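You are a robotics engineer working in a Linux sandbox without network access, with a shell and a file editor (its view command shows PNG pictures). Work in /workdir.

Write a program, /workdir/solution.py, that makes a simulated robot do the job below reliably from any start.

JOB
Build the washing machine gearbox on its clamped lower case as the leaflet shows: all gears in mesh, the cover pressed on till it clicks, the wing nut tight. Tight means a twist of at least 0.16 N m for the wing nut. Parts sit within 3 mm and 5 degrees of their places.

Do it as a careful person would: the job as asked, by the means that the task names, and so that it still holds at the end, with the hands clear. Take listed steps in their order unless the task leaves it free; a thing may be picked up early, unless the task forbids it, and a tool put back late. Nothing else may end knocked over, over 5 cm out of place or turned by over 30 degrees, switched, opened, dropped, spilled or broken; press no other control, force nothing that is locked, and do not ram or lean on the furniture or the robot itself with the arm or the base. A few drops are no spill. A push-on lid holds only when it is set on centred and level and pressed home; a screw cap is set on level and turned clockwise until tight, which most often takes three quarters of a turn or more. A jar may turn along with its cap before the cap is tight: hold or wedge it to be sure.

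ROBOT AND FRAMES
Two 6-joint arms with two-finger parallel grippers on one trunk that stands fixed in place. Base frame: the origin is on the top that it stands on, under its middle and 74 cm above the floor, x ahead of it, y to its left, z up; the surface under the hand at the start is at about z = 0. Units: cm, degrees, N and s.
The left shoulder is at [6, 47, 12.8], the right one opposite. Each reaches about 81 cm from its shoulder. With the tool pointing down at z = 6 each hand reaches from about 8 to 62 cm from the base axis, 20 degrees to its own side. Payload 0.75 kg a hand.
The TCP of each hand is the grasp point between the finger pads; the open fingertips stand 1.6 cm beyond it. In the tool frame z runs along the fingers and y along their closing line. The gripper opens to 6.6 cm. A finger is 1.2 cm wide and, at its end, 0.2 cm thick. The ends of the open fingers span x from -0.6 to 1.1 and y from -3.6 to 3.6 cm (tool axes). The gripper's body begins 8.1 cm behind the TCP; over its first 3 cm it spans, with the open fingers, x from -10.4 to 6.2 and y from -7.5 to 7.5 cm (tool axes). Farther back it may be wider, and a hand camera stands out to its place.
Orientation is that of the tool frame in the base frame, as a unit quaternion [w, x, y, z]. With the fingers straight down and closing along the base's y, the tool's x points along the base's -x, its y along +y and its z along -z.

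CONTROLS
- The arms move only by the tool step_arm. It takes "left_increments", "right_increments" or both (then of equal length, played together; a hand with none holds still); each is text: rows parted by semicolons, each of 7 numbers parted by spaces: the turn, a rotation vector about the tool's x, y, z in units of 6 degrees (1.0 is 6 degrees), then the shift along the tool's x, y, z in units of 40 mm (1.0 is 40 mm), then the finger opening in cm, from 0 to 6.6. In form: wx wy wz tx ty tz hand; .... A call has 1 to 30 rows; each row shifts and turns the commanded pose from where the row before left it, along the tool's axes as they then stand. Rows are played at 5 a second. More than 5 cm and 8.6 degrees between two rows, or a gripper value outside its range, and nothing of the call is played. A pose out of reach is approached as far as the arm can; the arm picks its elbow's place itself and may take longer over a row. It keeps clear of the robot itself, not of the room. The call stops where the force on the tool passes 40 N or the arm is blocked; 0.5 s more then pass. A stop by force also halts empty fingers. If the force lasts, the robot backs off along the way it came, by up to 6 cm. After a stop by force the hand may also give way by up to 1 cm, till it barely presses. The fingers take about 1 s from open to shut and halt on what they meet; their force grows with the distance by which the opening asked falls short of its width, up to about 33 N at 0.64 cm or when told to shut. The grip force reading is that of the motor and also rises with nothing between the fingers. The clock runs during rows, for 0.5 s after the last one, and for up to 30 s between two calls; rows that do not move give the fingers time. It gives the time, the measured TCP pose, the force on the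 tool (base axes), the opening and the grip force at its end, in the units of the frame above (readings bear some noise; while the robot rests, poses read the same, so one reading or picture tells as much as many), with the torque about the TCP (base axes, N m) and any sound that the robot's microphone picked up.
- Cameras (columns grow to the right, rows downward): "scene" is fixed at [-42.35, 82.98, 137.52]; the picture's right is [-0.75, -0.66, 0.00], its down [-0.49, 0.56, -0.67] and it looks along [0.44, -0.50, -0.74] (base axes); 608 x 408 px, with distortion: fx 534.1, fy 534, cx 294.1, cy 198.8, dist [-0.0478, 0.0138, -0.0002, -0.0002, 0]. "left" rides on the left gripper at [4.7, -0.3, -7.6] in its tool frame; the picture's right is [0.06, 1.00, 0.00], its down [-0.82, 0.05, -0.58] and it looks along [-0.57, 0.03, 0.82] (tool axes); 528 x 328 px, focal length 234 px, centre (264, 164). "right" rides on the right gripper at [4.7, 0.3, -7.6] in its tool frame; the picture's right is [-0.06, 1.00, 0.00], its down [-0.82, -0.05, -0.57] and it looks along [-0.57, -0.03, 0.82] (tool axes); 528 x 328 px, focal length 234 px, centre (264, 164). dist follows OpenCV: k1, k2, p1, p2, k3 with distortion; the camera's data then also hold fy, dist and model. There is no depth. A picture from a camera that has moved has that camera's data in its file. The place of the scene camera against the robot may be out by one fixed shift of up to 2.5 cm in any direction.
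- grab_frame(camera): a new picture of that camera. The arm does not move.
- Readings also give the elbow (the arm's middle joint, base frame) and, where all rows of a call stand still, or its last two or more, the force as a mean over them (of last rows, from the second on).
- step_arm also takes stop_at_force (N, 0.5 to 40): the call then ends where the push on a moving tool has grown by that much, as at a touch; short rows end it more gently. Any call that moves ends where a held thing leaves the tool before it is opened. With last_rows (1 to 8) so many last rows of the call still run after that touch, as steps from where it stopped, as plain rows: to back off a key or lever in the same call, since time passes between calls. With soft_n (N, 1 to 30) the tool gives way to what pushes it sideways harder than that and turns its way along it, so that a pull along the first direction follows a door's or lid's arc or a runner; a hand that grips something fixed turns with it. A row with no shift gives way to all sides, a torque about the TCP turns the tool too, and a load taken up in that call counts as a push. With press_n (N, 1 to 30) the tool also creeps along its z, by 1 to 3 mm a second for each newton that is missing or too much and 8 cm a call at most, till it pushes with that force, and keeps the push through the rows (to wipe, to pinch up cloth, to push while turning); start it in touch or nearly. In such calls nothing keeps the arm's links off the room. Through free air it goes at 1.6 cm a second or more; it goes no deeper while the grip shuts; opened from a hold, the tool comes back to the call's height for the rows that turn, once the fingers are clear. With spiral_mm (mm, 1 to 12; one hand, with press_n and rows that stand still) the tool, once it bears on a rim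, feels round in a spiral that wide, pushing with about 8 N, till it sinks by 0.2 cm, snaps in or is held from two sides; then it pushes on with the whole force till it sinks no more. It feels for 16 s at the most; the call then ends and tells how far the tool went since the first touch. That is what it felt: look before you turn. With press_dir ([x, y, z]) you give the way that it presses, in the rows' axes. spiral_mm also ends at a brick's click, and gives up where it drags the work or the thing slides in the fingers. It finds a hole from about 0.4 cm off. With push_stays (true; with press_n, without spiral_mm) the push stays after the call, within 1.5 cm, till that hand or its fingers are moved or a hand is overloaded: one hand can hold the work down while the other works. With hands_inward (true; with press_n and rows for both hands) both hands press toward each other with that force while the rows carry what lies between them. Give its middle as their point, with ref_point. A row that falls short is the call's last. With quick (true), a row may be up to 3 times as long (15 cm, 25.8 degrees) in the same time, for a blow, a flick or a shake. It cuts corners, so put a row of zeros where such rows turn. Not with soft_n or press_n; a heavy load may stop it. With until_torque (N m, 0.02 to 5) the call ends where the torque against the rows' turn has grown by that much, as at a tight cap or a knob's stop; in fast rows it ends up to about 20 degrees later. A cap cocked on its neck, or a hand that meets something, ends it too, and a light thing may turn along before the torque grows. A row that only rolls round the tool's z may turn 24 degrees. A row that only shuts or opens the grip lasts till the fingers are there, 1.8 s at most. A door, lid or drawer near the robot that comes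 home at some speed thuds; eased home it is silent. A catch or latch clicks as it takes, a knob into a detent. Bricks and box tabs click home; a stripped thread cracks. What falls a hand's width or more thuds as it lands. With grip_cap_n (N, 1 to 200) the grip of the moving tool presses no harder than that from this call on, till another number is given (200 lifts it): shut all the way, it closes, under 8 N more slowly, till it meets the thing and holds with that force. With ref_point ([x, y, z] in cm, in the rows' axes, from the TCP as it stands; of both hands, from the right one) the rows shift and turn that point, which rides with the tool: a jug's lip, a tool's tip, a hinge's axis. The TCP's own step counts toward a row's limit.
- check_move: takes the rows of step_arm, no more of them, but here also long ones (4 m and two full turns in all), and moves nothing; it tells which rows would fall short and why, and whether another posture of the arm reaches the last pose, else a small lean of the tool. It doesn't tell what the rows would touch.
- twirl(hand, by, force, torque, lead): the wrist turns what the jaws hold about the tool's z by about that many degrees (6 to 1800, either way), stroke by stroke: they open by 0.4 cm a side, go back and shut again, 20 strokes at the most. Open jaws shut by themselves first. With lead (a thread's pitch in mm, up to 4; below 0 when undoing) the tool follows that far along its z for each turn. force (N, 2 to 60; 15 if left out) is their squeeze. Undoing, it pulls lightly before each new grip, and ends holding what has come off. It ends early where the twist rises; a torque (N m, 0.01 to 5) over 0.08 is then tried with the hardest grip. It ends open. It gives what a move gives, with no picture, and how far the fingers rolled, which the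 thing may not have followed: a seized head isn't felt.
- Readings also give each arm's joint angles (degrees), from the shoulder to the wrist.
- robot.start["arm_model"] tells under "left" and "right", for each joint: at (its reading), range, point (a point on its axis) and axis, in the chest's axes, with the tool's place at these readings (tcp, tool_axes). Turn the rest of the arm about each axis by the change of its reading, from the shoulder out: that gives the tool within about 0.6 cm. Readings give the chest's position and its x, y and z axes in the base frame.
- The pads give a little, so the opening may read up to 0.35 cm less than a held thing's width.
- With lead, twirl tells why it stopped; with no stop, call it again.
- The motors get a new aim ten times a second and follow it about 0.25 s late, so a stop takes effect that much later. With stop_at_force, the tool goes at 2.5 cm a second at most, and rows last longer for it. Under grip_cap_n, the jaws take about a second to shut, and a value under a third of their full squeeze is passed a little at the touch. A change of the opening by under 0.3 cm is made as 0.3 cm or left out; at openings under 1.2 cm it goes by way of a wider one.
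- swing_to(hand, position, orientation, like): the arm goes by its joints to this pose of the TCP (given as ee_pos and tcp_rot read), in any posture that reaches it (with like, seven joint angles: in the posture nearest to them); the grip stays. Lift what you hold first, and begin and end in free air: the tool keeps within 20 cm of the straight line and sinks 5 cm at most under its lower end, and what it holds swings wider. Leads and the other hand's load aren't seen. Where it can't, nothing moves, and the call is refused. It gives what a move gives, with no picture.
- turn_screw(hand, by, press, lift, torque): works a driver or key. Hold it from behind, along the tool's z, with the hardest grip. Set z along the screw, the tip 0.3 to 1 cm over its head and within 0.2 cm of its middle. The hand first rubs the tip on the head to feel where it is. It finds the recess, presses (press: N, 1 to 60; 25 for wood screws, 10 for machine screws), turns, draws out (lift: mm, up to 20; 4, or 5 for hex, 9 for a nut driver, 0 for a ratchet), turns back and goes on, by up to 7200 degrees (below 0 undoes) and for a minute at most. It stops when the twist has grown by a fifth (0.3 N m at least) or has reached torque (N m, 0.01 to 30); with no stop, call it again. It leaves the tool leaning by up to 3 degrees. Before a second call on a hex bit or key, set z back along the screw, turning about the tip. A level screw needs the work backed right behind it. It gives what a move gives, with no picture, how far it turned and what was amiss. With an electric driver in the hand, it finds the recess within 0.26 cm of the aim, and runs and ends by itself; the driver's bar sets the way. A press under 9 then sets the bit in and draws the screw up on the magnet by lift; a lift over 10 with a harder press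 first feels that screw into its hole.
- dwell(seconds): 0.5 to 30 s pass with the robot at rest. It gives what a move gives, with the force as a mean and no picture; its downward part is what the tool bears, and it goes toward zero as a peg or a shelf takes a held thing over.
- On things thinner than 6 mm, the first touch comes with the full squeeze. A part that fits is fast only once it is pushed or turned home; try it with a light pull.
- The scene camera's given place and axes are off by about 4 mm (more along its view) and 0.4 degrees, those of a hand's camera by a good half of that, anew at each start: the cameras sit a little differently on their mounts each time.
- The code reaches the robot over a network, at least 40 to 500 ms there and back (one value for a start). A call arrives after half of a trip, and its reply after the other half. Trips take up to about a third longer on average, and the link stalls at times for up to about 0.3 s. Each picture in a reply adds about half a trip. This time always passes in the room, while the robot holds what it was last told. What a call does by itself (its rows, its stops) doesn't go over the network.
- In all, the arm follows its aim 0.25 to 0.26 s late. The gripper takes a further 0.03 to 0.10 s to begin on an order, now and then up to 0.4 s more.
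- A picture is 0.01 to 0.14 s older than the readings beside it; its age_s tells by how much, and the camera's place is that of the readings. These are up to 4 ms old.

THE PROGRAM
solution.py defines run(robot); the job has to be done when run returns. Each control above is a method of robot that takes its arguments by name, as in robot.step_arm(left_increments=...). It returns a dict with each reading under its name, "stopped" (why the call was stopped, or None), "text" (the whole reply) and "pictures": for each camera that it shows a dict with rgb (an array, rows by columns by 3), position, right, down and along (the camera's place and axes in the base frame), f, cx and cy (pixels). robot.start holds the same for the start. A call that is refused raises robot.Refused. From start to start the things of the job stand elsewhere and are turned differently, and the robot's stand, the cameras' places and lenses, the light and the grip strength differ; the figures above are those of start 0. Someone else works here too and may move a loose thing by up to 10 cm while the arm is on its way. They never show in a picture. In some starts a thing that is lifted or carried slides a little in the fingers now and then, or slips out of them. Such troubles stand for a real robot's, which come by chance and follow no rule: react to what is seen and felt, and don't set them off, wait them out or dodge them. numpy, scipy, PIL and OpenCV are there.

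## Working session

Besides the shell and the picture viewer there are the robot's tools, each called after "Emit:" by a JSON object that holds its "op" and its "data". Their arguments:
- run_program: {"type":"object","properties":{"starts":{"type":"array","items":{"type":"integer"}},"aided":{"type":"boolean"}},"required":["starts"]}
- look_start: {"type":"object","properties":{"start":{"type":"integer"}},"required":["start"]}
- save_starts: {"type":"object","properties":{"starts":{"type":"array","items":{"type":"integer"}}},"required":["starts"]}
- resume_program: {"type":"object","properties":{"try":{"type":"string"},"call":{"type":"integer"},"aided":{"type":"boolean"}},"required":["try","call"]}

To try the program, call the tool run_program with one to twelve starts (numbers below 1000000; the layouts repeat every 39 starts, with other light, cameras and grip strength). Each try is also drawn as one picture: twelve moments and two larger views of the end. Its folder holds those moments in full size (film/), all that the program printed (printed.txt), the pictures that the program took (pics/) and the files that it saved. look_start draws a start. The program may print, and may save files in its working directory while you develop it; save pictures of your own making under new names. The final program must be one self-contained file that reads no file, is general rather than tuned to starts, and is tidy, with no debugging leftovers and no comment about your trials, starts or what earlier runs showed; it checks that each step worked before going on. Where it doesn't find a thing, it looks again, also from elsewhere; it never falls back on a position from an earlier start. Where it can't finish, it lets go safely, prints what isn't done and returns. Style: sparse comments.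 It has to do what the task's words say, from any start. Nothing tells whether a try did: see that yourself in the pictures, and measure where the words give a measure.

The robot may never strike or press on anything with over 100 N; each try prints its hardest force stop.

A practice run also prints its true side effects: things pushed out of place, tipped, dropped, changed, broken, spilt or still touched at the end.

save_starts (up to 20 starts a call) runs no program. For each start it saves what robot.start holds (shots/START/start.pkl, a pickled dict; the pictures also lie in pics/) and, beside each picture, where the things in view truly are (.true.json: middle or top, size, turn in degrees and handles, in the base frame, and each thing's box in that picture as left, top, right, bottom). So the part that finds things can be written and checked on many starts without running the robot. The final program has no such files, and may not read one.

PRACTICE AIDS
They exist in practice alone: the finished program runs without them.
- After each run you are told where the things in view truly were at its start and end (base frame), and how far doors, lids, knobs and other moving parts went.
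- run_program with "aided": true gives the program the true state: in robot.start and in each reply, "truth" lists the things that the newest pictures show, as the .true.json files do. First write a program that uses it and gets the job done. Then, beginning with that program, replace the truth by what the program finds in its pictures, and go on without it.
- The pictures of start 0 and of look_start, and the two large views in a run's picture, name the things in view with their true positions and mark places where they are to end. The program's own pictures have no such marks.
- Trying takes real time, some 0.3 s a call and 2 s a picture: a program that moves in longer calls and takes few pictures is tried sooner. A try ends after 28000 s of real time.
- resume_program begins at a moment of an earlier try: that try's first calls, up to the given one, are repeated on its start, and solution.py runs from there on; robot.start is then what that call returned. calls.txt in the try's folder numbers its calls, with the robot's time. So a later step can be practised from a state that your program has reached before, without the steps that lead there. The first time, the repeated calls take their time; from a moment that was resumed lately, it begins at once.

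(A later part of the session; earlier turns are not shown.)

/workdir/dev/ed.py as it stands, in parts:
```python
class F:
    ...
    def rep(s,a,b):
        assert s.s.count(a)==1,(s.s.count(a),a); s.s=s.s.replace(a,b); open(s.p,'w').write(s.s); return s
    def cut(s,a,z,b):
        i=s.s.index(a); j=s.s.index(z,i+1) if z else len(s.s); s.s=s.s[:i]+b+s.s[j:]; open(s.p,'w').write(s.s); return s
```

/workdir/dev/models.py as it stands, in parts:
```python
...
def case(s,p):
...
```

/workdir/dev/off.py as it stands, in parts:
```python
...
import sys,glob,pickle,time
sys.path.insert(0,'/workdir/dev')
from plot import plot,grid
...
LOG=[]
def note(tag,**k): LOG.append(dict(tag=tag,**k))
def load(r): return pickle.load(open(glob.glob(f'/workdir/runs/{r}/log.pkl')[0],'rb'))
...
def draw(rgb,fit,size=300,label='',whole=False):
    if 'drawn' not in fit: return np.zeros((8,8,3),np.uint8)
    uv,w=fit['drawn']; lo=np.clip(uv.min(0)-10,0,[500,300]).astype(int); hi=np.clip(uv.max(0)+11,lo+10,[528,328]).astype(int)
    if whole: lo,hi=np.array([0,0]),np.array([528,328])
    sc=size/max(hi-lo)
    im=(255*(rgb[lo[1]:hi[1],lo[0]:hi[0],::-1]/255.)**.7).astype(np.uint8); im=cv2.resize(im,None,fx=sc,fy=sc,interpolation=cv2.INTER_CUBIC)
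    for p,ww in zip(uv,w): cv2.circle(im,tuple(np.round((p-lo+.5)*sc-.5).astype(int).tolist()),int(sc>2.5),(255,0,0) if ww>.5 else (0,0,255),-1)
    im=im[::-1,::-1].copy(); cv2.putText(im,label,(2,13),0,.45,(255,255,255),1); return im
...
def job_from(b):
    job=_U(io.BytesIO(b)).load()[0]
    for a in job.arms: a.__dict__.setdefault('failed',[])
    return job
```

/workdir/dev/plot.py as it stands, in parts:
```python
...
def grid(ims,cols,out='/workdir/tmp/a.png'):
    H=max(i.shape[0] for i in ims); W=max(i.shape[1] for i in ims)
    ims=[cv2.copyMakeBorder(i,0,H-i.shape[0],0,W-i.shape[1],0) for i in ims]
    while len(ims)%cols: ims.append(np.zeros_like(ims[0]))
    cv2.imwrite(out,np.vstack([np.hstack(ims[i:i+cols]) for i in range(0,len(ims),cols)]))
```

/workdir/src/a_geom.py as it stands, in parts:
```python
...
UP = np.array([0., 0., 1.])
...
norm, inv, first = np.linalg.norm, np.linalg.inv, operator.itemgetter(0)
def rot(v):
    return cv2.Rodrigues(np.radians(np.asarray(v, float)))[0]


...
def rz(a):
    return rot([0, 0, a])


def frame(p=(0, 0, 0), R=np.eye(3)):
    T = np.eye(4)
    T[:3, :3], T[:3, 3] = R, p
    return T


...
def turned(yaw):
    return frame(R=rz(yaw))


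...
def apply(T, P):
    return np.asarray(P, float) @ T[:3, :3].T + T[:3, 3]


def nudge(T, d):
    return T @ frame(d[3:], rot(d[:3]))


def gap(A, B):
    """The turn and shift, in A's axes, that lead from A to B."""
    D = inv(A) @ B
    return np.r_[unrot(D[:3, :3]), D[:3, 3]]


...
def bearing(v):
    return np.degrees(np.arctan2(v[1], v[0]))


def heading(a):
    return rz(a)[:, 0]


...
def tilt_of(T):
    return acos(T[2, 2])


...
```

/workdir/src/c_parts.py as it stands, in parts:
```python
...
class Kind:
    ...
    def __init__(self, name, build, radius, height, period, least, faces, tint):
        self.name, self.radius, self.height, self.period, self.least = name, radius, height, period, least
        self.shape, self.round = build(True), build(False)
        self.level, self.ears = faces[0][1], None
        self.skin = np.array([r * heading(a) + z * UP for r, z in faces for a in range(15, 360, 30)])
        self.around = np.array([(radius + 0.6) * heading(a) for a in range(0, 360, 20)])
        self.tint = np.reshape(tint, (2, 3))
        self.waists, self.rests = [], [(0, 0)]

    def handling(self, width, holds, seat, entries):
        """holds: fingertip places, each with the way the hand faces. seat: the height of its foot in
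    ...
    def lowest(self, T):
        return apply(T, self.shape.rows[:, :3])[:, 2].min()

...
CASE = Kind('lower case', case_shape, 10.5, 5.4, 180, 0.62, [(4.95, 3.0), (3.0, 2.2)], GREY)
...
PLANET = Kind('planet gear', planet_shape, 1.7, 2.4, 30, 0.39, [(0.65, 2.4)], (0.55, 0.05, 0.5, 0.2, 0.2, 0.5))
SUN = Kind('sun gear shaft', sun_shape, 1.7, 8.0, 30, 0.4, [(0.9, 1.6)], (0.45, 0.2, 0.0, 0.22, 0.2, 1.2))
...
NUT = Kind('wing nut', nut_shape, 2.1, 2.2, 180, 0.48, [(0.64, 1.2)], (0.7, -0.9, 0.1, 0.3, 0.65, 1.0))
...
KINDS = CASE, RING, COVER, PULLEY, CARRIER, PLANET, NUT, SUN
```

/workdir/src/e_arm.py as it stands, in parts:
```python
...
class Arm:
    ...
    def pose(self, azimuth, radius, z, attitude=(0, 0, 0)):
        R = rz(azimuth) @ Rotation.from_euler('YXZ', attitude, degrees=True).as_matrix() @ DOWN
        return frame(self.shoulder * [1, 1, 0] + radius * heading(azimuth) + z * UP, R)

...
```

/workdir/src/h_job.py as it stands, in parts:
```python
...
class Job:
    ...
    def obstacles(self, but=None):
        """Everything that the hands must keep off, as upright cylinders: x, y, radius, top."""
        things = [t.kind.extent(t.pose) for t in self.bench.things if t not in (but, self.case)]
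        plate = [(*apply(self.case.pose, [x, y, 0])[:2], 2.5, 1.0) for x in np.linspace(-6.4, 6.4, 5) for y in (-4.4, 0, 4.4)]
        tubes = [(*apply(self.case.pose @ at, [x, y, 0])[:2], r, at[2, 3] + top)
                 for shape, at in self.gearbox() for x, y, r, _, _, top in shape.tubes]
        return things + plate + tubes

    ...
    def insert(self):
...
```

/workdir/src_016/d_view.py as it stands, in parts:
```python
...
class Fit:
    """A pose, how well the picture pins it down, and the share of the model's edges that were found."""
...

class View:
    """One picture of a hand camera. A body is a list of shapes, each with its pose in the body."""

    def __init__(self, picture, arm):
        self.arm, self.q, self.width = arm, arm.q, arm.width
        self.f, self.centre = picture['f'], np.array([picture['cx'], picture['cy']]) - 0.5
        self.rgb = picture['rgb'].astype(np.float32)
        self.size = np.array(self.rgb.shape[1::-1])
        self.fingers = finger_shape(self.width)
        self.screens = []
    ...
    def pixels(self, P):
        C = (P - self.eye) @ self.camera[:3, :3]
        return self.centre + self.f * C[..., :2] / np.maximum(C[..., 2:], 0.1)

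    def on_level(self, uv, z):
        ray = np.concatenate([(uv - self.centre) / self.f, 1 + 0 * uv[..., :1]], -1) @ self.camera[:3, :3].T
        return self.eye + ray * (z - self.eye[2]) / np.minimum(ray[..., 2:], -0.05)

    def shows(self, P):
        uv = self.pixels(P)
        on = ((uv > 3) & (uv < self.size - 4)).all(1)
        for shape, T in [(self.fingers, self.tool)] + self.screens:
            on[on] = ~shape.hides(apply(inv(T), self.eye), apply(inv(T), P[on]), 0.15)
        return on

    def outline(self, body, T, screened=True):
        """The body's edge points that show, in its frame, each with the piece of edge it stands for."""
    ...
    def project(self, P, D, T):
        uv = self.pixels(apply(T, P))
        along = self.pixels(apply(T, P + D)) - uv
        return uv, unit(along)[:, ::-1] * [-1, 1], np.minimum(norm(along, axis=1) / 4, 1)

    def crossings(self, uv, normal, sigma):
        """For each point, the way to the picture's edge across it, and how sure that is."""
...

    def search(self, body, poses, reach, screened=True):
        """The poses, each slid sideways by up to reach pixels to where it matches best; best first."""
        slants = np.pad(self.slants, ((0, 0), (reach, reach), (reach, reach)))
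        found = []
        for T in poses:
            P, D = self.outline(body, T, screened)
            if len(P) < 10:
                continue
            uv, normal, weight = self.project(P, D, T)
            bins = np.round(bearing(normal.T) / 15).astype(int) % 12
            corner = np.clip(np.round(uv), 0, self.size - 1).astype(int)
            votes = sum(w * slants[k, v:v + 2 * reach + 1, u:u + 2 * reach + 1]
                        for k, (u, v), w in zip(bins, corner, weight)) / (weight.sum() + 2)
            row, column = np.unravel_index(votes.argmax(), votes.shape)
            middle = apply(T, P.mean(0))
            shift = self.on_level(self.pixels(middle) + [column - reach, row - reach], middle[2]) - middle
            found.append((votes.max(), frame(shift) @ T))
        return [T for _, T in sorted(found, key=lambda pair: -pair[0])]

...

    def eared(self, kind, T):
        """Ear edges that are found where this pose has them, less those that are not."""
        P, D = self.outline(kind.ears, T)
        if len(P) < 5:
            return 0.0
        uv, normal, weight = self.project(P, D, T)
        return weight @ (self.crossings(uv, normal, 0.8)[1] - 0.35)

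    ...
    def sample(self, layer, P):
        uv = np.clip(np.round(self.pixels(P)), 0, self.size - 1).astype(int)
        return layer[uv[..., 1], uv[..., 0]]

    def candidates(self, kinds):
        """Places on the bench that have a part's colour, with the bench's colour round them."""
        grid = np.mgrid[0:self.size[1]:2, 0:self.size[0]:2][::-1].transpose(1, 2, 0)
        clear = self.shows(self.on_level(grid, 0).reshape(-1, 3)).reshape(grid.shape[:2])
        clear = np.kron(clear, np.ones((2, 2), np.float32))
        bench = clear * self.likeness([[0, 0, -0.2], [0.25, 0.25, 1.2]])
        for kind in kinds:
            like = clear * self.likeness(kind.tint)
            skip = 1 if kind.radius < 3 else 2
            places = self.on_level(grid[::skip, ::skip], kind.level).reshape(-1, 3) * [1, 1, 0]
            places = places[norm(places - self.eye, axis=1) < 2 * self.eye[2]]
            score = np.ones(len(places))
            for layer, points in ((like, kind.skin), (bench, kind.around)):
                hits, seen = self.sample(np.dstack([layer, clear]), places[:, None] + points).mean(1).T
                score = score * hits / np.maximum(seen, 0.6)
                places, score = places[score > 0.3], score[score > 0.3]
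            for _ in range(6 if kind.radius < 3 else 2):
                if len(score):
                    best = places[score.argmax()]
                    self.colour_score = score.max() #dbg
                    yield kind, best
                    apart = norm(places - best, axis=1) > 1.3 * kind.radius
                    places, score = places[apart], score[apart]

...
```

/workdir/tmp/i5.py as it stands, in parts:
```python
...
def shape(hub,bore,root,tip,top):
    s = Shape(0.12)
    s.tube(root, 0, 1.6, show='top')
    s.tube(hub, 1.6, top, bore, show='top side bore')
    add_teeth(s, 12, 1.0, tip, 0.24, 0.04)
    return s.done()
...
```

Emit:
{"op": "run_program", "data": {"starts": [0,4,6,10,11,12,13,15], "aided": true}}

```text
start 0: the program ran to its end; ended at 610 s after 274 calls; force stops 0; side effects: none; picture: runs/018_start0/film.png
truly, at the start (base frame, cm): planet carrier middle [31.4, 9.4, 1.6], turned -66.0 degrees; planet gear middle [29.1, 20.6, 1.2], turned -68.0 degrees; planet gear middle [30.4, -2.4, 1.2], turned -14.0 degrees; planet gear middle [14.5, 9.4, 1.2], turned 40.0 degrees; planet gear middle [27.4, -12.6, 1.2], turned 21.0 degrees; sun gear shaft middle [19.9, -0.1, 4.0], turned -171.0 degrees; ring gear middle [45.6, 26.4, 0.8], turned 55.0 degrees; belt pulley middle [27.4, -23.2, 1.1], turned -93.0 degrees; gearbox cover middle [40.1, -29.2, 1.4], turned -98.0 degrees; wing nut middle [18.8, -27.0, 1.1], turned -15.0 degrees; leaflet middle [62.6, -7.0, 13.3], turned -88.0 degrees; buzzer middle [42.7, 45.5, 1.8], turned -90.0 degrees; white relay middle [37.7, 46.7, 1.9], turned -90.0 degrees
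truly, at the end (base frame, cm): planet carrier middle [46.9, -11.8, 2.3], turned -58.0 degrees; planet gear middle [24.7, -3.8, 1.7], turned 174.0 degrees; planet gear middle [40.8, -7.9, 3.4], turned 63.0 degrees; planet gear middle [14.5, 9.3, 1.2], turned 40.0 degrees; planet gear middle [40.2, -3.8, 3.8], turned -140.0 degrees; sun gear shaft middle [11.0, 7.7, 1.2], turned -116.0 degrees; ring gear middle [20.2, 1.5, 0.8], turned -75.0 degrees; belt pulley middle [27.4, -23.2, 1.1], turned -93.0 degrees; gearbox cover middle [40.1, -29.2, 1.4], turned -98.0 degrees; wing nut middle [23.2, -15.4, 0.8], turned -74.0 degrees; buzzer middle [42.7, 45.5, 1.8], turned -90.0 degrees; white relay middle [37.7, 46.7, 1.9], turned -90.0 degrees; leaflet middle [62.6, -7.0, 13.3], turned -88.0 degrees; control card middle [42.7, 51.0, 2.5], turned -90.0 degrees; rectifier module middle [37.7, 53.0, 2.1], turned -90.0 degrees; ceramic fuse middle [32.7, 52.5, 2.1], turned -90.0 degrees
wall 629 cpu 86 pics 83

start 4: the program ran to its end; ended at 571 s after 263 calls; force stops 0; side effects: gb planet0 on the floor; picture: runs/018_start4/film.png
truly, at the start (base frame, cm): planet carrier middle [19.1, -18.3, 1.6], turned 96.0 degrees; planet gear middle [21.8, -7.0, 1.2], turned -151.0 degrees; planet gear middle [31.0, 0.0, 1.2], turned 17.0 degrees; planet gear middle [25.0, 2.1, 1.2], turned 95.0 degrees; planet gear middle [37.1, -12.0, 1.2], turned -135.0 degrees; sun gear shaft middle [28.1, -13.3, 4.0], turned 78.0 degrees; ring gear middle [47.6, 5.7, 0.8], turned 80.0 degrees; belt pulley middle [35.2, -60.0, 1.1], turned 55.0 degrees; gearbox cover middle [36.7, -42.4, 1.4], turned 139.0 degrees; wing nut middle [22.1, -52.3, 1.1], turned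 6.0 degrees; blue can capacitor middle [37.7, 38.7, 2.4], turned -90.0 degrees; black film capacitor middle [42.7, 38.0, 2.5], turned -90.0 degrees; rectifier module middle [37.7, 33.0, 2.1], turned -90.0 degrees; control card middle [42.7, 31.0, 2.5], turned -90.0 degrees; ceramic fuse middle [32.7, 32.5, 2.1], turned -90.0 degrees; pink parts block middle [37.7, 32.5, 1.2], turned -90.0 degrees
truly, at the end (base frame, cm): planet carrier middle [38.7, -26.0, 3.8], turned 90.0 degrees; planet gear middle [37.3, -3.6, 1.2], turned 16.0 degrees; planet gear middle [26.8, -0.9, 1.2], turned 87.0 degrees; planet gear middle [20.2, -20.4, 1.2], turned -79.0 degrees; sun gear shaft middle [37.8, -23.9, 4.1], turned -37.0 degrees; ring gear middle [47.6, 5.7, 0.8], turned 80.0 degrees; belt pulley middle [35.2, -60.0, 1.1], turned 55.0 degrees; gearbox cover middle [31.5, -20.9, 3.0], turned 87.0 degrees; wing nut middle [37.1, -29.2, 4.1], turned 31.0 degrees; black film capacitor middle [42.7, 38.0, 2.5], turned -90.0 degrees; blue can capacitor middle [37.7, 38.7, 2.4], turned -90.0 degrees; rectifier module middle [37.7, 33.0, 2.1], turned -90.0 degrees; control card middle [42.7, 31.0, 2.5], turned -90.0 degrees; leaflet middle [62.4, -27.2, 13.3], turned -97.0 degrees; ceramic fuse middle [32.7, 32.5, 2.1], turned -90.0 degrees; pink parts block middle [37.7, 32.5, 1.2], turned -90.0 degrees
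wall 609 cpu 86 pics 82

start 6: the program ran to its end; ended at 712 s after 317 calls; force stops 0; side effects: none; picture: runs/018_start6/film.png
truly, at the start (base frame, cm): planet carrier middle [22.7, -28.2, 1.6], turned 107.0 degrees; planet gear middle [29.7, -4.5, 1.2], turned 104.0 degrees; planet gear middle [32.7, 1.9, 1.2], turned -176.0 degrees; planet gear middle [38.3, 1.4, 1.2], turned -154.0 degrees; planet gear middle [19.1, -4.5, 1.2], turned -92.0 degrees; sun gear shaft middle [12.3, 8.3, 4.0], turned 168.0 degrees; ring gear middle [47.4, 17.6, 0.8], turned 70.0 degrees; belt pulley middle [26.0, -57.7, 1.1], turned -99.0 degrees; gearbox cover middle [40.1, -42.7, 1.4], turned -73.0 degrees; wing nut middle [18.3, -37.6, 1.1], turned 61.0 degrees; blue can capacitor middle [37.7, 43.7, 2.4], turned -90.0 degrees; black film capacitor middle [42.7, 43.0, 2.5], turned -90.0 degrees; rectifier module middle [37.7, 38.0, 2.1], turned -90.0 degrees; control card middle [42.7, 36.0, 2.5], turned -90.0 degrees; ceramic fuse middle [32.7, 37.5, 2.1], turned -90.0 degrees; pink parts block middle [37.7, 37.5, 1.2], turned -90.0 degrees
truly, at the end (base frame, cm): planet carrier middle [38.7, -21.0, 3.8], turned 90.0 degrees; planet gear middle [38.8, -18.0, 4.2], turned 115.0 degrees; planet gear middle [41.7, -21.0, 4.2], turned 145.0 degrees; planet gear middle [22.9, -16.4, 1.2], turned -129.0 degrees; planet gear middle [37.2, -22.9, 4.2], turned -126.0 degrees; sun gear shaft middle [5.1, 6.9, 1.2], turned 77.0 degrees; ring gear middle [30.5, -26.3, 2.4], turned 95.0 degrees; belt pulley middle [26.0, -57.7, 1.1], turned -99.0 degrees; gearbox cover middle [40.1, -42.7, 1.4], turned -73.0 degrees; wing nut middle [35.3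, -13.9, 1.8], turned 65.0 degrees; control card middle [42.7, 36.0, 2.5], turned -90.0 degrees; rectifier module middle [37.7, 38.0, 2.1], turned -90.0 degrees; pink parts block middle [37.7, 37.5, 1.2], turned -90.0 degrees; white relay middle [37.7, 31.7, 1.9], turned -90.0 degrees; ceramic fuse middle [32.7, 37.5, 2.1], turned -90.0 degrees; buzzer middle [42.7, 30.5, 1.8], turned -90.0 degrees
wall 769 cpu 104 pics 94

start 10: the program ran to its end; ended at 644 s after 313 calls; force stops 0; side effects: none; picture: runs/018_start10/film.png
truly, at the start (base frame, cm): planet carrier middle [44.9, 7.2, 1.6], turned -93.0 degrees; planet gear middle [36.2, 9.5, 1.2], turned 75.0 degrees; planet gear middle [15.4, 12.2, 1.2], turned 11.0 degrees; planet gear middle [18.2, -4.3, 1.2], turned -39.0 degrees; planet gear middle [22.4, 7.2, 1.2], turned 156.0 degrees; sun gear shaft middle [29.9, 25.9, 4.0], turned 122.0 degrees; ring gear middle [48.3, 23.9, 0.8], turned -113.0 degrees; belt pulley middle [13.1, -31.7, 1.1], turned -143.0 degrees; gearbox cover middle [41.1, -33.1, 1.4], turned -102.0 degrees; wing nut middle [30.9, -8.4, 1.1], turned -128.0 degrees; leaflet middle [61.9, -13.5, 13.3], turned -90.0 degrees; white relay middle [37.7, 41.7, 1.9], turned -90.0 degrees; buzzer middle [42.7, 40.5, 1.8], turned -90.0 degrees; control card middle [42.7, 46.0, 2.5], turned -90.0 degrees; rectifier module middle [37.7, 48.0, 2.1], turned -90.0 degrees; pink parts block middle [37.7, 47.5, 1.2], turned -90.0 degrees
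truly, at the end (base frame, cm): planet carrier middle [38.7, -11.0, 3.8], turned -89.0 degrees; planet gear middle [38.8, -14.0, 4.2], turned 74.0 degrees; planet gear middle [35.7, -11.1, 4.2], turned -27.0 degrees; planet gear middle [38.7, -8.0, 4.2], turned -58.0 degrees; planet gear middle [41.7, -11.0, 4.2], turned 117.0 degrees; sun gear shaft middle [36.4, -15.6, 7.0], turned 85.0 degrees; ring gear middle [48.3, 23.9, 0.8], turned -113.0 degrees; belt pulley middle [29.1, -9.2, 2.5], turned -146.0 degrees; gearbox cover middle [41.1, -33.1, 1.4], turned -102.0 degrees; wing nut middle [35.7, -8.1, 4.1], turned 59.0 degrees; buzzer middle [42.7, 40.5, 1.8], turned -90.0 degrees; control card middle [42.7, 46.0, 2.5], turned -90.0 degrees; white relay middle [37.7, 41.7, 1.9], turned -90.0 degrees; leaflet middle [61.9, -13.5, 13.3], turned -90.0 degrees; rectifier module middle [37.7, 48.0, 2.1], turned -90.0 degrees; black film capacitor middle [42.7, 53.0, 2.5], turned -90.0 degrees
wall 756 cpu 102 pics 94

start 11: the program ran to its end; ended at 775 s after 373 calls; force stops 0; side effects: none; picture: runs/018_start11/film.png
truly, at the start (base frame, cm): planet carrier middle [2.7, 20.6, 1.6], turned 170.0 degrees; planet gear middle [33.2, 19.1, 1.2], turned 94.0 degrees; planet gear middle [18.7, -11.2, 1.2], turned 22.0 degrees; planet gear middle [15.2, 1.7, 1.2], turned 74.0 degrees; planet gear middle [16.3, 9.8, 1.2], turned -100.0 degrees; sun gear shaft middle [35.6, 7.6, 4.0], turned -29.0 degrees; ring gear middle [21.4, 30.1, 0.8], turned 7.0 degrees; belt pulley middle [23.1, -48.1, 1.1], turned 120.0 degrees; gearbox cover middle [23.2, -26.5, 1.4], turned 104.0 degrees; wing nut middle [37.2, -0.8, 1.1], turned 87.0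 degrees; leaflet middle [54.5, -7.8, 13.3], turned -92.0 degrees; buzzer middle [32.7, 45.5, 1.8], turned -90.0 degrees; white relay middle [27.7, 46.7, 1.9], turned -90.0 degrees; control card middle [32.7, 51.0, 2.5], turned -90.0 degrees; rectifier module middle [27.7, 53.0, 2.1], turned -90.0 degrees; ceramic fuse middle [22.7, 52.5, 2.1], turned -90.0 degrees
truly, at the end (base frame, cm): planet carrier middle [28.7, -6.0, 3.8], turned 0.0 degrees; planet gear middle [28.7, -9.0, 4.2], turned 94.0 degrees; planet gear middle [28.7, -3.0, 4.2], turned 9.0 degrees; planet gear middle [31.7, -6.0, 4.2], turned 91.0 degrees; planet gear middle [25.7, -6.0, 4.2], turned -116.0 degrees; sun gear shaft middle [28.7, -6.0, 7.0], turned -35.0 degrees; ring gear middle [26.8, -5.3, 4.9], turned 111.0 degrees; belt pulley middle [23.1, -48.1, 1.1], turned 120.0 degrees; gearbox cover middle [20.7, -10.2, 4.2], turned 84.0 degrees; wing nut middle [16.7, -2.2, 0.8], turned -124.0 degrees; buzzer middle [32.7, 45.5, 1.8], turned -90.0 degrees; leaflet middle [54.5, -7.8, 13.3], turned -92.0 degrees; control card middle [32.7, 51.0, 2.5], turned -90.0 degrees; white relay middle [27.7, 46.7, 1.9], turned -90.0 degrees; rectifier module middle [27.7, 53.0, 2.1], turned -90.0 degrees; pink parts block middle [27.7, 52.5, 1.2], turned -90.0 degrees
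wall 880 cpu 117 pics 114

start 12: the program ran to its end; ended at 832 s after 383 calls; force stops 0; side effects: none; picture: runs/018_start12/film.png
truly, at the start (base frame, cm): planet carrier middle [43.1, -3.1, 1.6], turned 150.0 degrees; planet gear middle [28.8, 20.0, 1.2], turned 22.0 degrees; planet gear middle [29.2, -8.2, 1.2], turned -153.0 degrees; planet gear middle [17.6, -13.5, 1.2], turned -18.0 degrees; planet gear middle [47.6, -23.0, 1.2], turned -18.0 degrees; sun gear shaft middle [28.9, 3.7, 4.0], turned 36.0 degrees; ring gear middle [45.3, 22.6, 0.8], turned 168.0 degrees; belt pulley middle [31.4, -44.5, 1.1], turned 91.0 degrees; gearbox cover middle [43.5, -37.5, 1.4], turned 85.0 degrees; wing nut middle [25.3, -19.5, 1.1], turned -81.0 degrees; leaflet middle [63.0, -22.7, 13.3], turned -90.0 degrees; white relay middle [37.7, 36.7, 1.9], turned -90.0 degrees; buzzer middle [42.7, 35.5, 1.8], turned -90.0 degrees
truly, at the end (base frame, cm): planet carrier middle [38.7, -16.0, 3.8], turned 91.0 degrees; planet gear middle [35.7, -16.0, 4.2], turned -31.0 degrees; planet gear middle [41.7, -16.0, 4.2], turned -59.0 degrees; planet gear middle [38.7, -13.0, 4.2], turned 32.0 degrees; sun gear shaft middle [38.6, -16.4, 7.2], turned 29.0 degrees; ring gear middle [38.7, -16.0, 3.8], turned 90.0 degrees; belt pulley middle [31.4, -44.5, 1.1], turned 91.0 degrees; gearbox cover middle [36.8, -19.9, 7.9], turned 91.0 degrees; wing nut middle [35.5, -12.4, 5.7], turned -135.0 degrees; control card middle [42.7, 41.0, 2.5], turned -90.0 degrees; rectifier module middle [37.7, 43.0, 2.1], turned -90.0 degrees; white relay middle [37.7, 36.7, 1.9], turned -90.0 degrees; buzzer middle [42.7, 35.5, 1.8], turned -90.0 degrees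; black film capacitor middle [42.7, 48.0, 2.5], turned -90.0 degrees; blue can capacitor middle [37.7, 48.7, 2.4], turned -90.0 degrees; ceramic fuse middle [32.7, 42.5, 2.1], turned -90.0 degrees
wall 965 cpu 128 pics 112

start 13: the program ran to its end; ended at 935 s after 462 calls; force stops 0; side effects: none; picture: runs/018_start13/film.png
truly, at the start (base frame, cm): planet carrier middle [32.8, 2.7, 1.6], turned -83.0 degrees; planet gear middle [23.5, -23.1, 1.2], turned -13.0 degrees; planet gear middle [21.5, -2.8, 1.2], turned 157.0 degrees; planet gear middle [24.2, 10.3, 1.2], turned -150.0 degrees; planet gear middle [16.3, 9.7, 1.2], turned -20.0 degrees; sun gear shaft middle [32.4, 15.1, 4.0], turned -79.0 degrees; ring gear middle [47.6, 24.4, 0.8], turned -51.0 degrees; belt pulley middle [20.9, -12.6, 1.1], turned -5.0 degrees; gearbox cover middle [10.1, -28.6, 1.4], turned 109.0 degrees; wing nut middle [42.3, -7.4, 1.1], turned -128.0 degrees; leaflet middle [59.8, -10.4, 13.3], turned -89.0 degrees; buzzer middle [37.7, 40.5, 1.8], turned -90.0 degrees; white relay middle [32.7, 41.7, 1.9], turned -90.0 degrees; control card middle [37.7, 46.0, 2.5], turned -90.0 degrees; rectifier module middle [32.7, 48.0, 2.1], turned -90.0 degrees; ceramic fuse middle [27.7, 47.5, 2.1], turned -90.0 degrees
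truly, at the end (base frame, cm): planet carrier middle [33.7, -11.0, 3.8], turned -90.0 degrees; planet gear middle [33.7, -8.0, 4.2], turned 147.0 degrees; planet gear middle [30.7, -11.0, 4.2], turned -32.0 degrees; sun gear shaft middle [33.7, -11.0, 7.0], turned -85.0 degrees; ring gear middle [33.7, -11.0, 3.8], turned -90.0 degrees; belt pulley middle [25.0, -19.0, 1.8], turned -48.0 degrees; gearbox cover middle [33.7, -11.0, 6.0], turned 90.0 degrees; wing nut middle [24.7, -12.9, 1.1], turned -172.0 degrees; control card middle [37.7, 46.0, 2.5], turned -90.0 degrees; buzzer middle [37.7, 40.5, 1.8], turned -90.0 degrees; white relay middle [32.7, 41.7, 1.9], turned -90.0 degrees; rectifier module middle [32.7, 48.0, 2.1], turned -90.0 degrees; black film capacitor middle [37.7, 53.0, 2.5], turned -90.0 degrees; pink parts block middle [32.7, 47.5, 1.2], turned -90.0 degrees; blue can capacitor middle [32.7, 53.7, 2.4], turned -90.0 degrees; leaflet middle [59.8, -10.4, 13.3], turned -89.0 degrees
wall 1132 cpu 150 pics 130

start 15: the program ran to its end; ended at 801 s after 392 calls; force stops 0; side effects: none; picture: runs/018_start15/film.png
truly, at the start (base frame, cm): planet carrier middle [45.8, -0.4, 1.6], turned 0.0 degrees; planet gear middle [30.4, -9.6, 1.2], turned -144.0 degrees; planet gear middle [17.0, 0.6, 1.2], turned 42.0 degrees; planet gear middle [29.0, -29.0, 1.2], turned -64.0 degrees; planet gear middle [32.7, 8.5, 1.2], turned 151.0 degrees; sun gear shaft middle [30.8, 1.1, 4.0], turned 29.0 degrees; ring gear middle [57.4, 16.3, 0.8], turned 25.0 degrees; belt pulley middle [18.7, -31.5, 1.1], turned 2.0 degrees; gearbox cover middle [41.0, -39.5, 1.4], turned -97.0 degrees; wing nut middle [22.7, -20.4,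 1.1], turned 176.0 degrees; leaflet middle [63.0, -15.0, 13.3], turned -94.0 degrees; buzzer middle [42.7, 35.5, 1.8], turned -90.0 degrees; white relay middle [37.7, 36.7, 1.9], turned -90.0 degrees; control card middle [42.7, 41.0, 2.5], turned -90.0 degrees; ceramic fuse middle [32.7, 42.5, 2.1], turned -90.0 degrees; rectifier module middle [37.7, 43.0, 2.1], turned -90.0 degrees
truly, at the end (base frame, cm): planet carrier middle [38.7, -16.0, 3.8], turned 0.0 degrees; planet gear middle [38.8, -13.0, 4.2], turned 2.0 degrees; planet gear middle [35.7, -16.0, 4.2], turned 122.0 degrees; sun gear shaft middle [38.7, -16.0, 7.0], turned -5.0 degrees; ring gear middle [38.7, -16.0, 3.8], turned -90.0 degrees; belt pulley middle [38.7, -16.0, 8.7], turned 3.0 degrees; gearbox cover middle [38.7, -16.0, 6.0], turned -90.0 degrees; wing nut middle [29.4, -9.7, 0.8], turned -116.0 degrees; control card middle [42.7, 41.0, 2.5], turned -90.0 degrees; rectifier module middle [37.7, 43.0, 2.1], turned -90.0 degrees; black film capacitor middle [42.7, 48.0, 2.5], turned -90.0 degrees; white relay middle [37.7, 36.7, 1.9], turned -90.0 degrees; buzzer middle [42.7, 35.5, 1.8], turned -90.0 degrees; blue can capacitor middle [37.7, 48.7, 2.4], turned -90.0 degrees; ceramic fuse middle [32.7, 42.5, 2.1], turned -90.0 degrees; pink parts block middle [37.7, 42.5, 1.2], turned -90.0 degrees
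wall 1017 cpu 131 pics 116
```

```bash
cd /workdir && cat >> dev/off.py <<'EOF'
def unpack(job,d):
    arm=[a for a in job.arms if a.name==d['arm']][0]; arm.q,arm.width=d['q'],d['width']
    v=View(d,arm); v.tool,v.camera=d['tool'],d['camera']; v.eye=v.camera[:3,3]; return v
def samples(pat):
    for f in sorted(glob.glob(f'/workdir/runs/{pat}/sample_*.pkl'),key=lambda f:(f.split('/')[-2],int(f.split('_')[-1][:-4]))):
        s=pickle.load(open(f,'rb')); s['name']=f.split('/')[-2].replace('_start','.')+'#'+f.split('_')[-1][:-4]; yield s
EOF
cat > tmp/t.py <<'EOF'
import sys; sys.path.insert(0,'/workdir/dev')
from off import *
ims=[]
for i,s in enumerate(samples('018*')):
    im=(255*(s['views'][0]['rgb'][::-1,::-1,::-1]/255.)**.75).astype(np.uint8)[60:,90:440]
    im=cv2.resize(im,None,fx=.72,fy=.72,interpolation=cv2.INTER_AREA).copy()
    tr={(tuple(t['centre']),t['tilt']) for t in s['truth'] if s['kind'] in t['name']}
    cv2.putText(im,'%d %s %s'%(i,s['kind'][:9],sorted({t[1] for t in tr})),(2,13),0,.45,(255,255,255),1); ims.append(im)
print(len(ims)); grid(ims,6)
EOF
python3 tmp/t.py
```

```text
32
```

View /workdir/tmp/a.png

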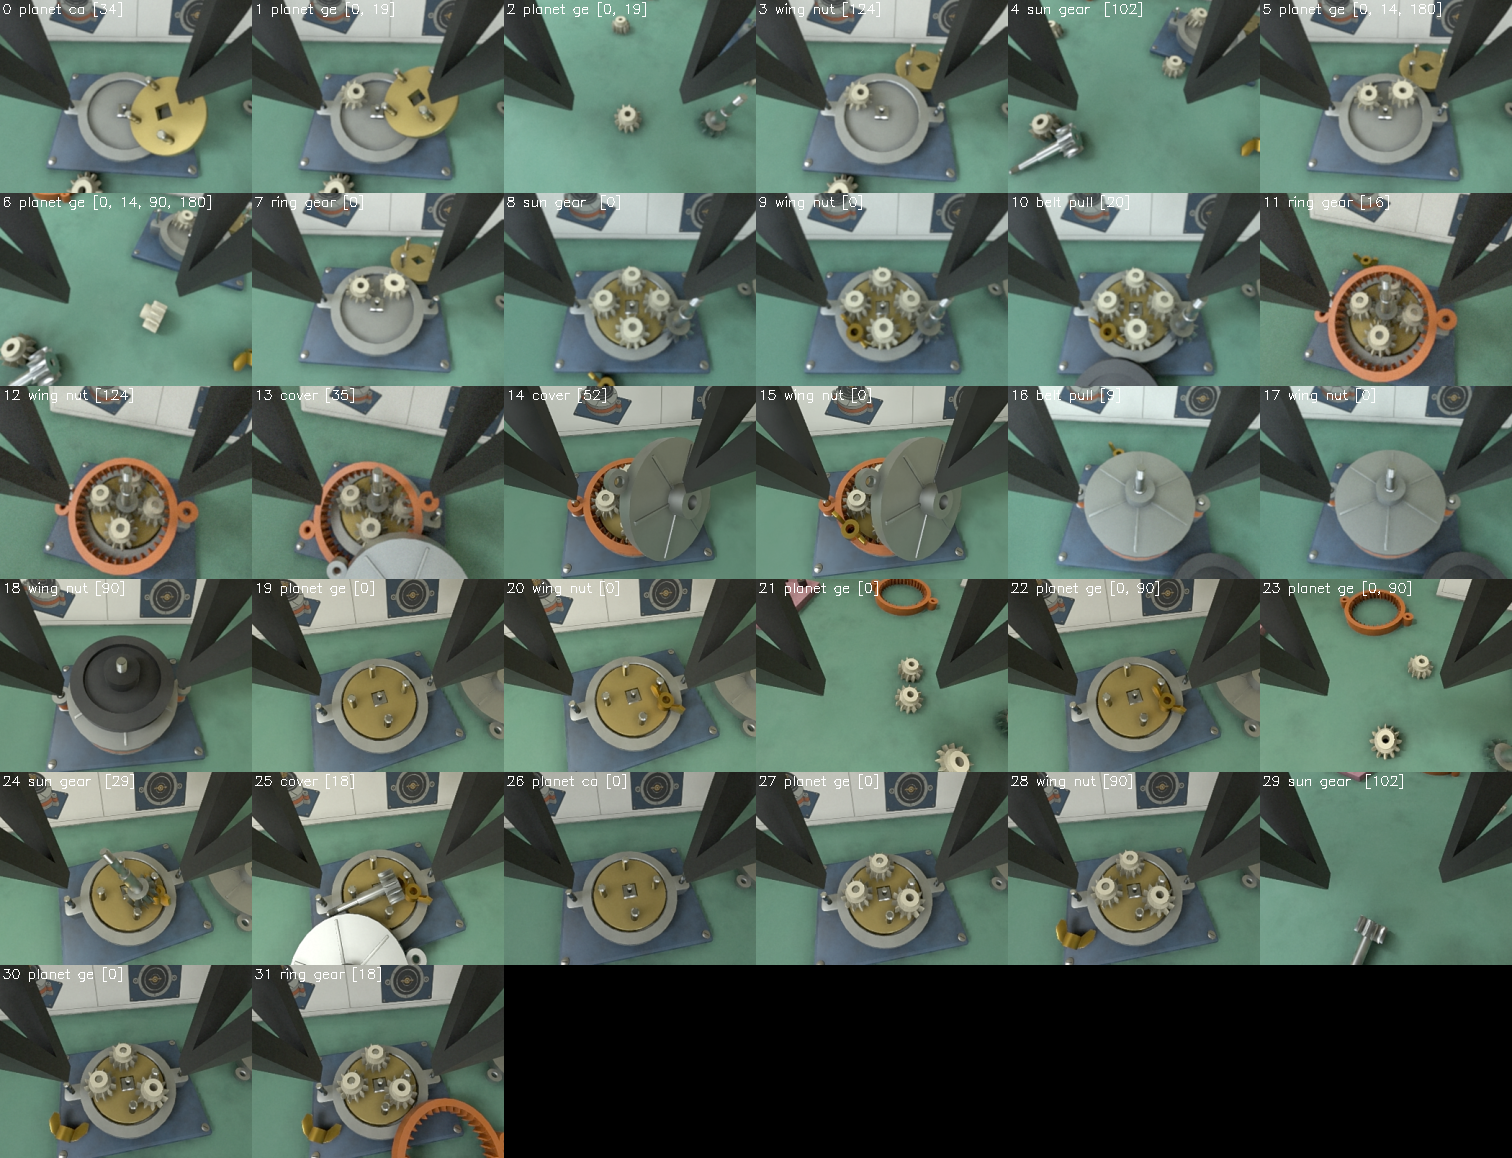

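```bash
cd /workdir && cat > tmp/e.py <<'EOF'
import sys; sys.path.insert(0,'dev')
from ed import F
v=F('src/d_view.py')
v.cut("    def search(", "    def eared(", '''    def votes(self, padded, P, D, T, reach):
        """How much of these edges meets the picture's, for each slide of up to reach pixels, and their sum."""
        uv, normal, weight = self.project(P, D, T)
        bins = np.round(bearing(normal.T) / 15).astype(int) % 12
        corner = np.clip(np.round(uv), 0, self.size - 1).astype(int)
        votes = np.zeros((2 * reach + 1,) * 2, np.float32)
        for k, (u, v), w in zip(bins, corner, weight.astype(np.float32)):
            votes += w * padded[k, v:v + 2 * reach + 1, u:u + 2 * reach + 1]
        return votes, weight.sum()

    def search(self, body, poses, reach, screened=True):
        """The poses, each slid sideways by up to reach pixels to where it matches best; best first."""
        padded, found = pad(self.slants, reach), []
        for T in poses:
            P, D = self.outline(body, T, screened)
            if len(P) < 10:
                continue
            votes, total = self.votes(padded, P, D, T, reach)
            row, column = np.unravel_index(votes.argmax(), votes.shape)
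            middle = apply(T, P.mean(0))
            shift = self.on_level(self.pixels(middle) + [column - reach, row - reach], middle[2]) - middle
            found.append((-votes.max() / (total + 2), frame(shift) @ T))
        return [T for _, T in sorted(found, key=first)]

    def pull(self, P, D, T, sigma):
        """What the picture's edges tell of a pose: information, its gradient, edges found, edges sought."""
        uv, normal, weight = self.project(P, D, T)
        way, sure = self.crossings(uv, normal, sigma)
        J = np.array([((self.pixels(apply(nudge(T, 1e-3 * e), P)) - uv) * normal).sum(1) for e in np.eye(6)]) / 1e-3
        weighted = J * weight * sure / sigma ** 2
        self.drawn = uv, sure #dbg
        return weighted @ J.T, weighted @ way, weight @ sure, weight.sum()

    def fit(self, body, T, expected, covariance, sigmas=(2.2, 1.5, 1.0, 0.7, 0.6), screened=True, others=()):
        prior = inv(covariance)
        for k, sigma in enumerate(np.repeat(sigmas, 3)):
            if k % 4 == 0:
                outlines = [(view, *view.outline(body, T, screened)) for view in (self, *others)]
                if min(len(P) for _, P, _ in outlines) < 10:
                    return Fit(T)
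            information, gradient, found, sought = map(sum, zip(*(view.pull(P, D, T, sigma) for view, P, D in outlines)))
            T = nudge(T, np.linalg.solve(information + prior, gradient + prior @ gap(T, expected)))
        fit = Fit(T, information, found / (sought + 1), 4 * sought)
        fit.drawn = self.drawn #dbg
        return fit

''')
v.rep('''class View:
''','''def pad(layers, reach):
    return np.pad(layers, ((0, 0), (reach, reach), (reach, reach)))


class View:
''')
v.rep('''        grid = np.mgrid[0:self.size[1]:2, 0:self.size[0]:2][::-1].transpose(1, 2, 0)
        clear = self.shows(self.on_level(grid, 0).reshape(-1, 3)).reshape(grid.shape[:2])
        clear = np.kron(clear, np.ones((2, 2), np.float32))
''','''        grid, clear = self.grid(), self.clear()
''').rep('''    def candidates(''','''    def grid(self):
        return np.mgrid[0:self.size[1]:2, 0:self.size[0]:2][::-1].transpose(1, 2, 0)

    def clear(self):
        """1 for each pixel that the fingers leave free."""
        places = self.on_level(self.grid(), 0)
        return np.kron(self.shows(places.reshape(-1, 3)).reshape(places.shape[:2]), np.ones((2, 2), np.float32))

    def strange(self, bodies):
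        """The edge maps without what these bodies, each with its pose and a margin, account for."""
        keep = cv2.erode(self.clear(), np.ones((9, 9)))
        for body, T, margin in bodies:
            P, D = self.outline(body, T)
            ends = [np.round(self.pixels(apply(T, P + k * D))).astype(np.int32) for k in (-0.5, 0.5)]
            cv2.polylines(keep, list(np.stack(ends, 1)), False, 0, 2 + int(2 * margin * self.f / norm(T[:3, 3] - self.eye)))
        return self.slants * keep

    def candidates(''')
F('src/c_parts.py').rep("        self.waists, self.rests = [], [(0, 0)]\n","        self.waists, self.rests = [], [(0, 0)]\n        self.middle = self.shape.rows[:, 2].mean() * UP\n")
EOF
python3 tmp/e.py && cat > src/f_fallen.py <<'EOF'


# ---------------------------------------------------------------- parts that lie anyhow

def attitudes(kind):
    """Turns that cover the ways in which a part can come to lie."""
    step, most = {PLANET: (18, 180), NUT: (22, 180), SUN: (11, 125)}.get(kind, (7, 60))
    spins = np.arange(0, kind.period, {PLANET: 15, NUT: 22.5}.get(kind, 360))
    return [rot(tilt * heading(way)) @ rz(spin) for tilt in np.linspace(0, most, int(most / step) + 1)
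            for way in np.linspace(0, 360, int(360 * np.sin(np.radians(tilt)) / step) + 1, endpoint=False)
            for spin in spins]


def busy_places(views, maps, size, places, count):
    """Those of the places that have many edges round them in every view, the busiest first."""
    busy = np.full(len(places), np.inf)
    for view, slants in zip(views, maps):
        sigma = 0.6 * size * view.f / norm(places.mean(0) - view.eye)
        density = cv2.GaussianBlur(np.float32(slants.max(0) > 0.4), (0, 0), sigma)
        busy = np.minimum(busy, view.sample(density, places) * view.shows(places))
    found = []
    while len(found) < count and busy.max() > 0.03:
        found.append(places[busy.argmax()])
        note('busy', value=busy.max()) #dbg
        busy[norm(places - found[-1], axis=1) < 1.5 + 0.5 * size] = 0
    return found


def poses_near(views, maps, kind, place):
    """Poses of a part near this place whose edges meet those of all the views, as (-share, pose), best first."""
    span = 1.2 + 0.35 * kind.radius
    shifts = np.mgrid[-span:span:0.15, -span:span:0.15, -span:span:0.25].reshape(3, -1).T
    slides = [np.round(view.pixels(place + shifts) - view.pixels(place)).astype(int) for view in views]
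    reach = int(np.abs(slides).max())
    maps, cells = [pad(m, reach) for m in maps], [(s + reach) @ [1, 2 * reach + 1] for s in slides]
    body, found = [(kind.shape if kind.radius < 3 else kind.round, frame())], []
    for R in attitudes(kind):
        T = frame(place - R @ kind.middle, R)
        polls = [view.votes(m, *view.outline(body, T), T, reach) for view, m in zip(views, maps)]
        shares = sum(votes.ravel()[c] for (votes, _), c in zip(polls, cells)) / (sum(n for _, n in polls) + 20)
        shares[shifts[:, 2] + kind.lowest(T) < -0.5] = 0
        found.append((-shares.max(), frame(shifts[shares.argmax()]) @ T))
    return sorted(found, key=first)


def refined(views, kind, T):
    def fit(shape, start, sigmas):
        return views[0].fit([(shape, frame())], start, start, np.diag([12, 12, 12, 1, 1, 1]) ** 2, sigmas, others=views[1:])

    starts = [T]
    if kind is not NUT:
        T = fit(kind.shape if kind is PLANET else kind.round, T, (2.2, 1.5)).pose
        spun = [T @ turned(a) for a in np.arange(0, kind.period, 10 / kind.radius)]
        starts = views[0].search(kind.ears or [(kind.shape, frame())], spun, 2)[:1] + [T]
    return max((fit(kind.shape, S, (1.5, 1.0, 0.8)) for S in starts), key=lambda f: f.score)


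def find_fallen(views, maps, kind, places):
    """The best sighting of a part in any pose at one of the places."""
    found = []
    for place in busy_places(views, maps, min(kind.radius, 5.5), places, 4):
        found += poses_near(views, maps, kind, place)[:8]
    fits = []
    for share, T in sorted(found, key=first)[:12]:
        fit = refined(views, kind, T)
        polls = [view.votes(pad(m, 1), *view.outline([(kind.shape, frame())], fit.pose), fit.pose, 1) for view, m in zip(views, maps)]
        fit.strange = sum(votes.max() for votes, _ in polls) / (sum(n for _, n in polls) + 20)
        fit.share = -share
        fits.append(fit)
    return sorted(fits, key=lambda f: -f.score - f.strange)
EOF
cat > dev/t_fallen.py <<'EOF'
import sys; sys.path.insert(0,'/workdir/dev')
from off import *
from multiprocessing import Pool
cv2.setNumThreads(1)
S=list(samples(sys.argv[1]))
def one(i):
    s=S[i]; job=job_from(s['job']); kind=[k for k in KINDS if k.name==s['kind']][0]
    views=[unpack(job,d) for d in s['views']]
    t0=time.process_time(); LOG.clear()
    known=[([(CASE.shape,frame())]+[(k.shape,at) for k,at in job.built],job.case.pose,0.1)]+[([(t.kind.shape,frame())],t.pose,0.6) for t in job.bench.things if t is not job.case]
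    maps=[v.strange(known) for v in views]
    c=job.case.pose[:3,3] if s['before'] else s['near']
    places=np.mgrid[-10:10:.5,-10:10:.5,0.5:11:.5].reshape(3,-1).T+c
    x,y,r,top=np.array(job.obstacles()).T
    floor=(top*(np.hypot(x-places[:,:1],y-places[:,1:2])<r+kind.radius)).max(1)
    places=places[places[:,2]<floor+2]
    fits=find_fallen(views,maps,kind,places)
    tr={(tuple(t['centre']),t['tilt']) for t in s['truth'] if s['kind'] in t['name']}
    out='%d %s %.0fs %s '%(i,kind.name[:9],time.process_time()-t0,[round(float(e['value']),2) for e in LOG if e['tag']=='busy']); ims=[]
    last=None
    for f in fits:
        P=apply(f.pose,kind.shape.rows[:,:3]); mid=apply(f.pose,kind.height/2*UP)
        t=min(tr,key=lambda t:norm(mid-t[0])) if tr else (np.zeros(3),0)
        ok=norm(mid-t[0])<1.3 and abs(tilt_of(f.pose)-t[1])<12
        if last is None or ok!=last:
            out+='| %s s%.2f n%.2f v%.2f L%.0f d%.1f t%.0f/%.0f '%('OK' if ok else '--',f.score,f.strange,f.share,f.length,norm(mid-t[0]),tilt_of(f.pose),t[1])
            if last is not None: break
            v=views[0]; v.pull(*v.outline([(kind.shape,frame())],f.pose),f.pose,.8)
            ims.append(draw(v.rgb,dict(drawn=v.drawn),170,'%d %s'%(i,ok)))
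        last=ok
    return out,ims
ids=[int(a) for a in sys.argv[2:]] or range(len(S))
with Pool(2) as p: R=p.map(one,ids,1)
for o,_ in R: print(o)
grid(sum((i for _,i in R),[]),8)
EOF
OMP_NUM_THREADS=1 OPENBLAS_NUM_THREADS=1 python3 dev/t_fallen.py '018*'
```

```text
0 planet ca 10s [0.21, 0.2, 0.2, 0.19] | OK s0.81 n0.52 v0.32 L1709 d0.4 t35/34 | -- s0.41 n0.32 v0.31 L1685 d0.6 t12/34 
1 planet ge 15s [0.48, 0.48, 0.43, 0.43] | OK s0.57 n0.24 v0.21 L925 d0.3 t20/19 | -- s0.35 n0.24 v0.23 L703 d3.9 t104/19 
2 planet ge 15s [0.67, 0.36, 0.26, 0.21] | OK s0.59 n0.38 v0.34 L891 d0.2 t1/0 
3 wing nut 18s [0.41, 0.39, 0.38, 0.32] | -- s0.43 n0.29 v0.29 L412 d20.7 t72/124 
4 sun gear  21s [0.75, 0.7, 0.68, 0.54] | OK s0.43 n0.37 v0.30 L761 d0.4 t101/102 | -- s0.43 n0.36 v0.30 L716 d1.6 t96/102 
5 planet ge 15s [0.56, 0.56, 0.52, 0.52] | -- s0.40 n0.26 v0.25 L609 d2.2 t110/180 
6 planet ge 16s [0.72, 0.66, 0.62, 0.42] | OK s0.71 n0.49 v0.41 L626 d0.2 t93/90 | -- s0.49 n0.36 v0.32 L720 d0.8 t77/90 
7 ring gear 22s [0.25, 0.24, 0.24, 0.23] | -- s0.47 n0.34 v0.31 L1944 d31.4 t52/0 
8 sun gear  20s [0.27, 0.27, 0.26, 0.22] | OK s0.58 n0.22 v0.16 L1247 d0.7 t0/0 | -- s0.42 n0.17 v0.15 L1304 d1.0 t12/0 
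9 wing nut 19s [0.26, 0.26, 0.23, 0.22] | OK s0.65 n0.27 v0.25 L521 d0.6 t1/0 | -- s0.53 n0.20 v0.20 L443 d1.2 t175/0 
10 belt pull 17s [0.15, 0.15, 0.14, 0.12] | -- s0.43 n0.34 v0.29 L1045 d20.8 t51/20 
11 ring gear 21s [0.13, 0.13, 0.12, 0.12] | OK s0.65 n0.28 v0.28 L4245 d0.4 t16/16 | -- s0.29 n0.13 v0.26 L3989 d1.5 t10/16 
12 wing nut 20s [0.31, 0.29, 0.29, 0.25] | -- s0.42 n0.25 v0.22 L400 d8.2 t99/124 
13 cover 22s [0.11, 0.11, 0.11, 0.11] | -- s0.38 n0.15 v0.15 L2499 d7.5 t24/35 
14 cover 55s [0.19, 0.17, 0.14, 0.14] | -- s0.48 n0.40 v0.29 L1204 d12.6 t53/52 
15 wing nut 20s [0.31, 0.3, 0.3, 0.18] | -- s0.45 n0.24 v0.21 L374 d10.8 t135/0 
16 belt pull 19s [0.13, 0.09, 0.09, 0.08] | OK s0.53 n0.33 v0.22 L932 d0.7 t8/9 | -- s0.40 n0.25 v0.22 L1032 d1.3 t1/9 
17 wing nut 22s [0.12, 0.11, 0.11, 0.09] | -- s0.43 n0.26 v0.17 L515 d7.4 t101/0 
18 wing nut 23s [0.21, 0.21, 0.21, 0.18] | -- s0.36 n0.21 v0.21 L605 d20.7 t106/90 
19 planet ge 15s [0.21, 0.21, 0.13, 0.12] | -- s0.41 n0.13 v0.12 L652 d16.4 t86/0 
20 wing nut 20s [0.34, 0.32, 0.29, 0.27] | OK s0.78 n0.35 v0.29 L561 d0.3 t0/0 | -- s0.65 n0.31 v0.26 L541 d0.3 t13/0 
21 planet ge 17s [0.67, 0.36, 0.3, 0.22] | OK s0.72 n0.42 v0.29 L979 d0.4 t1/0 
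22 planet ge 16s [0.35, 0.35, 0.34, 0.26] | -- s0.39 n0.20 v0.18 L1076 d19.1 t5/0 
23 planet ge 16s [0.7, 0.65, 0.38, 0.27] | OK s0.71 n0.44 v0.33 L995 d0.3 t1/0 
24 sun gear  19s [0.5, 0.49, 0.38, 0.36] | OK s0.68 n0.27 v0.18 L1261 d0.3 t29/29 | -- s0.38 n0.19 v0.18 L959 d5.2 t75/29 
25 cover 25s [0.29, 0.28, 0.23, 0.23] | -- s0.60 n0.42 v0.32 L1091 d22.7 t52/18 
26 planet ca 9s [0.14, 0.14, 0.12, 0.12] | OK s0.88 n0.34 v0.28 L1528 d0.5 t1/0 
27 planet ge 16s [0.48, 0.47, 0.36, 0.28] | OK s0.72 n0.34 v0.24 L1120 d0.5 t1/0 | -- s0.44 n0.24 v0.23 L1003 d1.1 t33/0 
28 wing nut 18s [0.41, 0.41, 0.34, 0.34] | OK s0.75 n0.42 v0.31 L521 d0.4 t88/90 | -- s0.53 n0.31 v0.27 L564 d9.7 t6/90 
29 sun gear  18s [0.68, 0.51, 0.44, 0.23] | OK s0.65 n0.36 v0.30 L615 d0.5 t101/102 
30 planet ge 16s [0.48, 0.44, 0.44, 0.42] | OK s0.73 n0.33 v0.25 L1121 d0.5 t1/0 | -- s0.33 n0.21 v0.20 L692 d6.0 t53/0 
31 ring gear 32s [0.21, 0.21, 0.2, 0.2] | -- s0.58 n0.46 v0.42 L1551 d16.8 t54/18 
```

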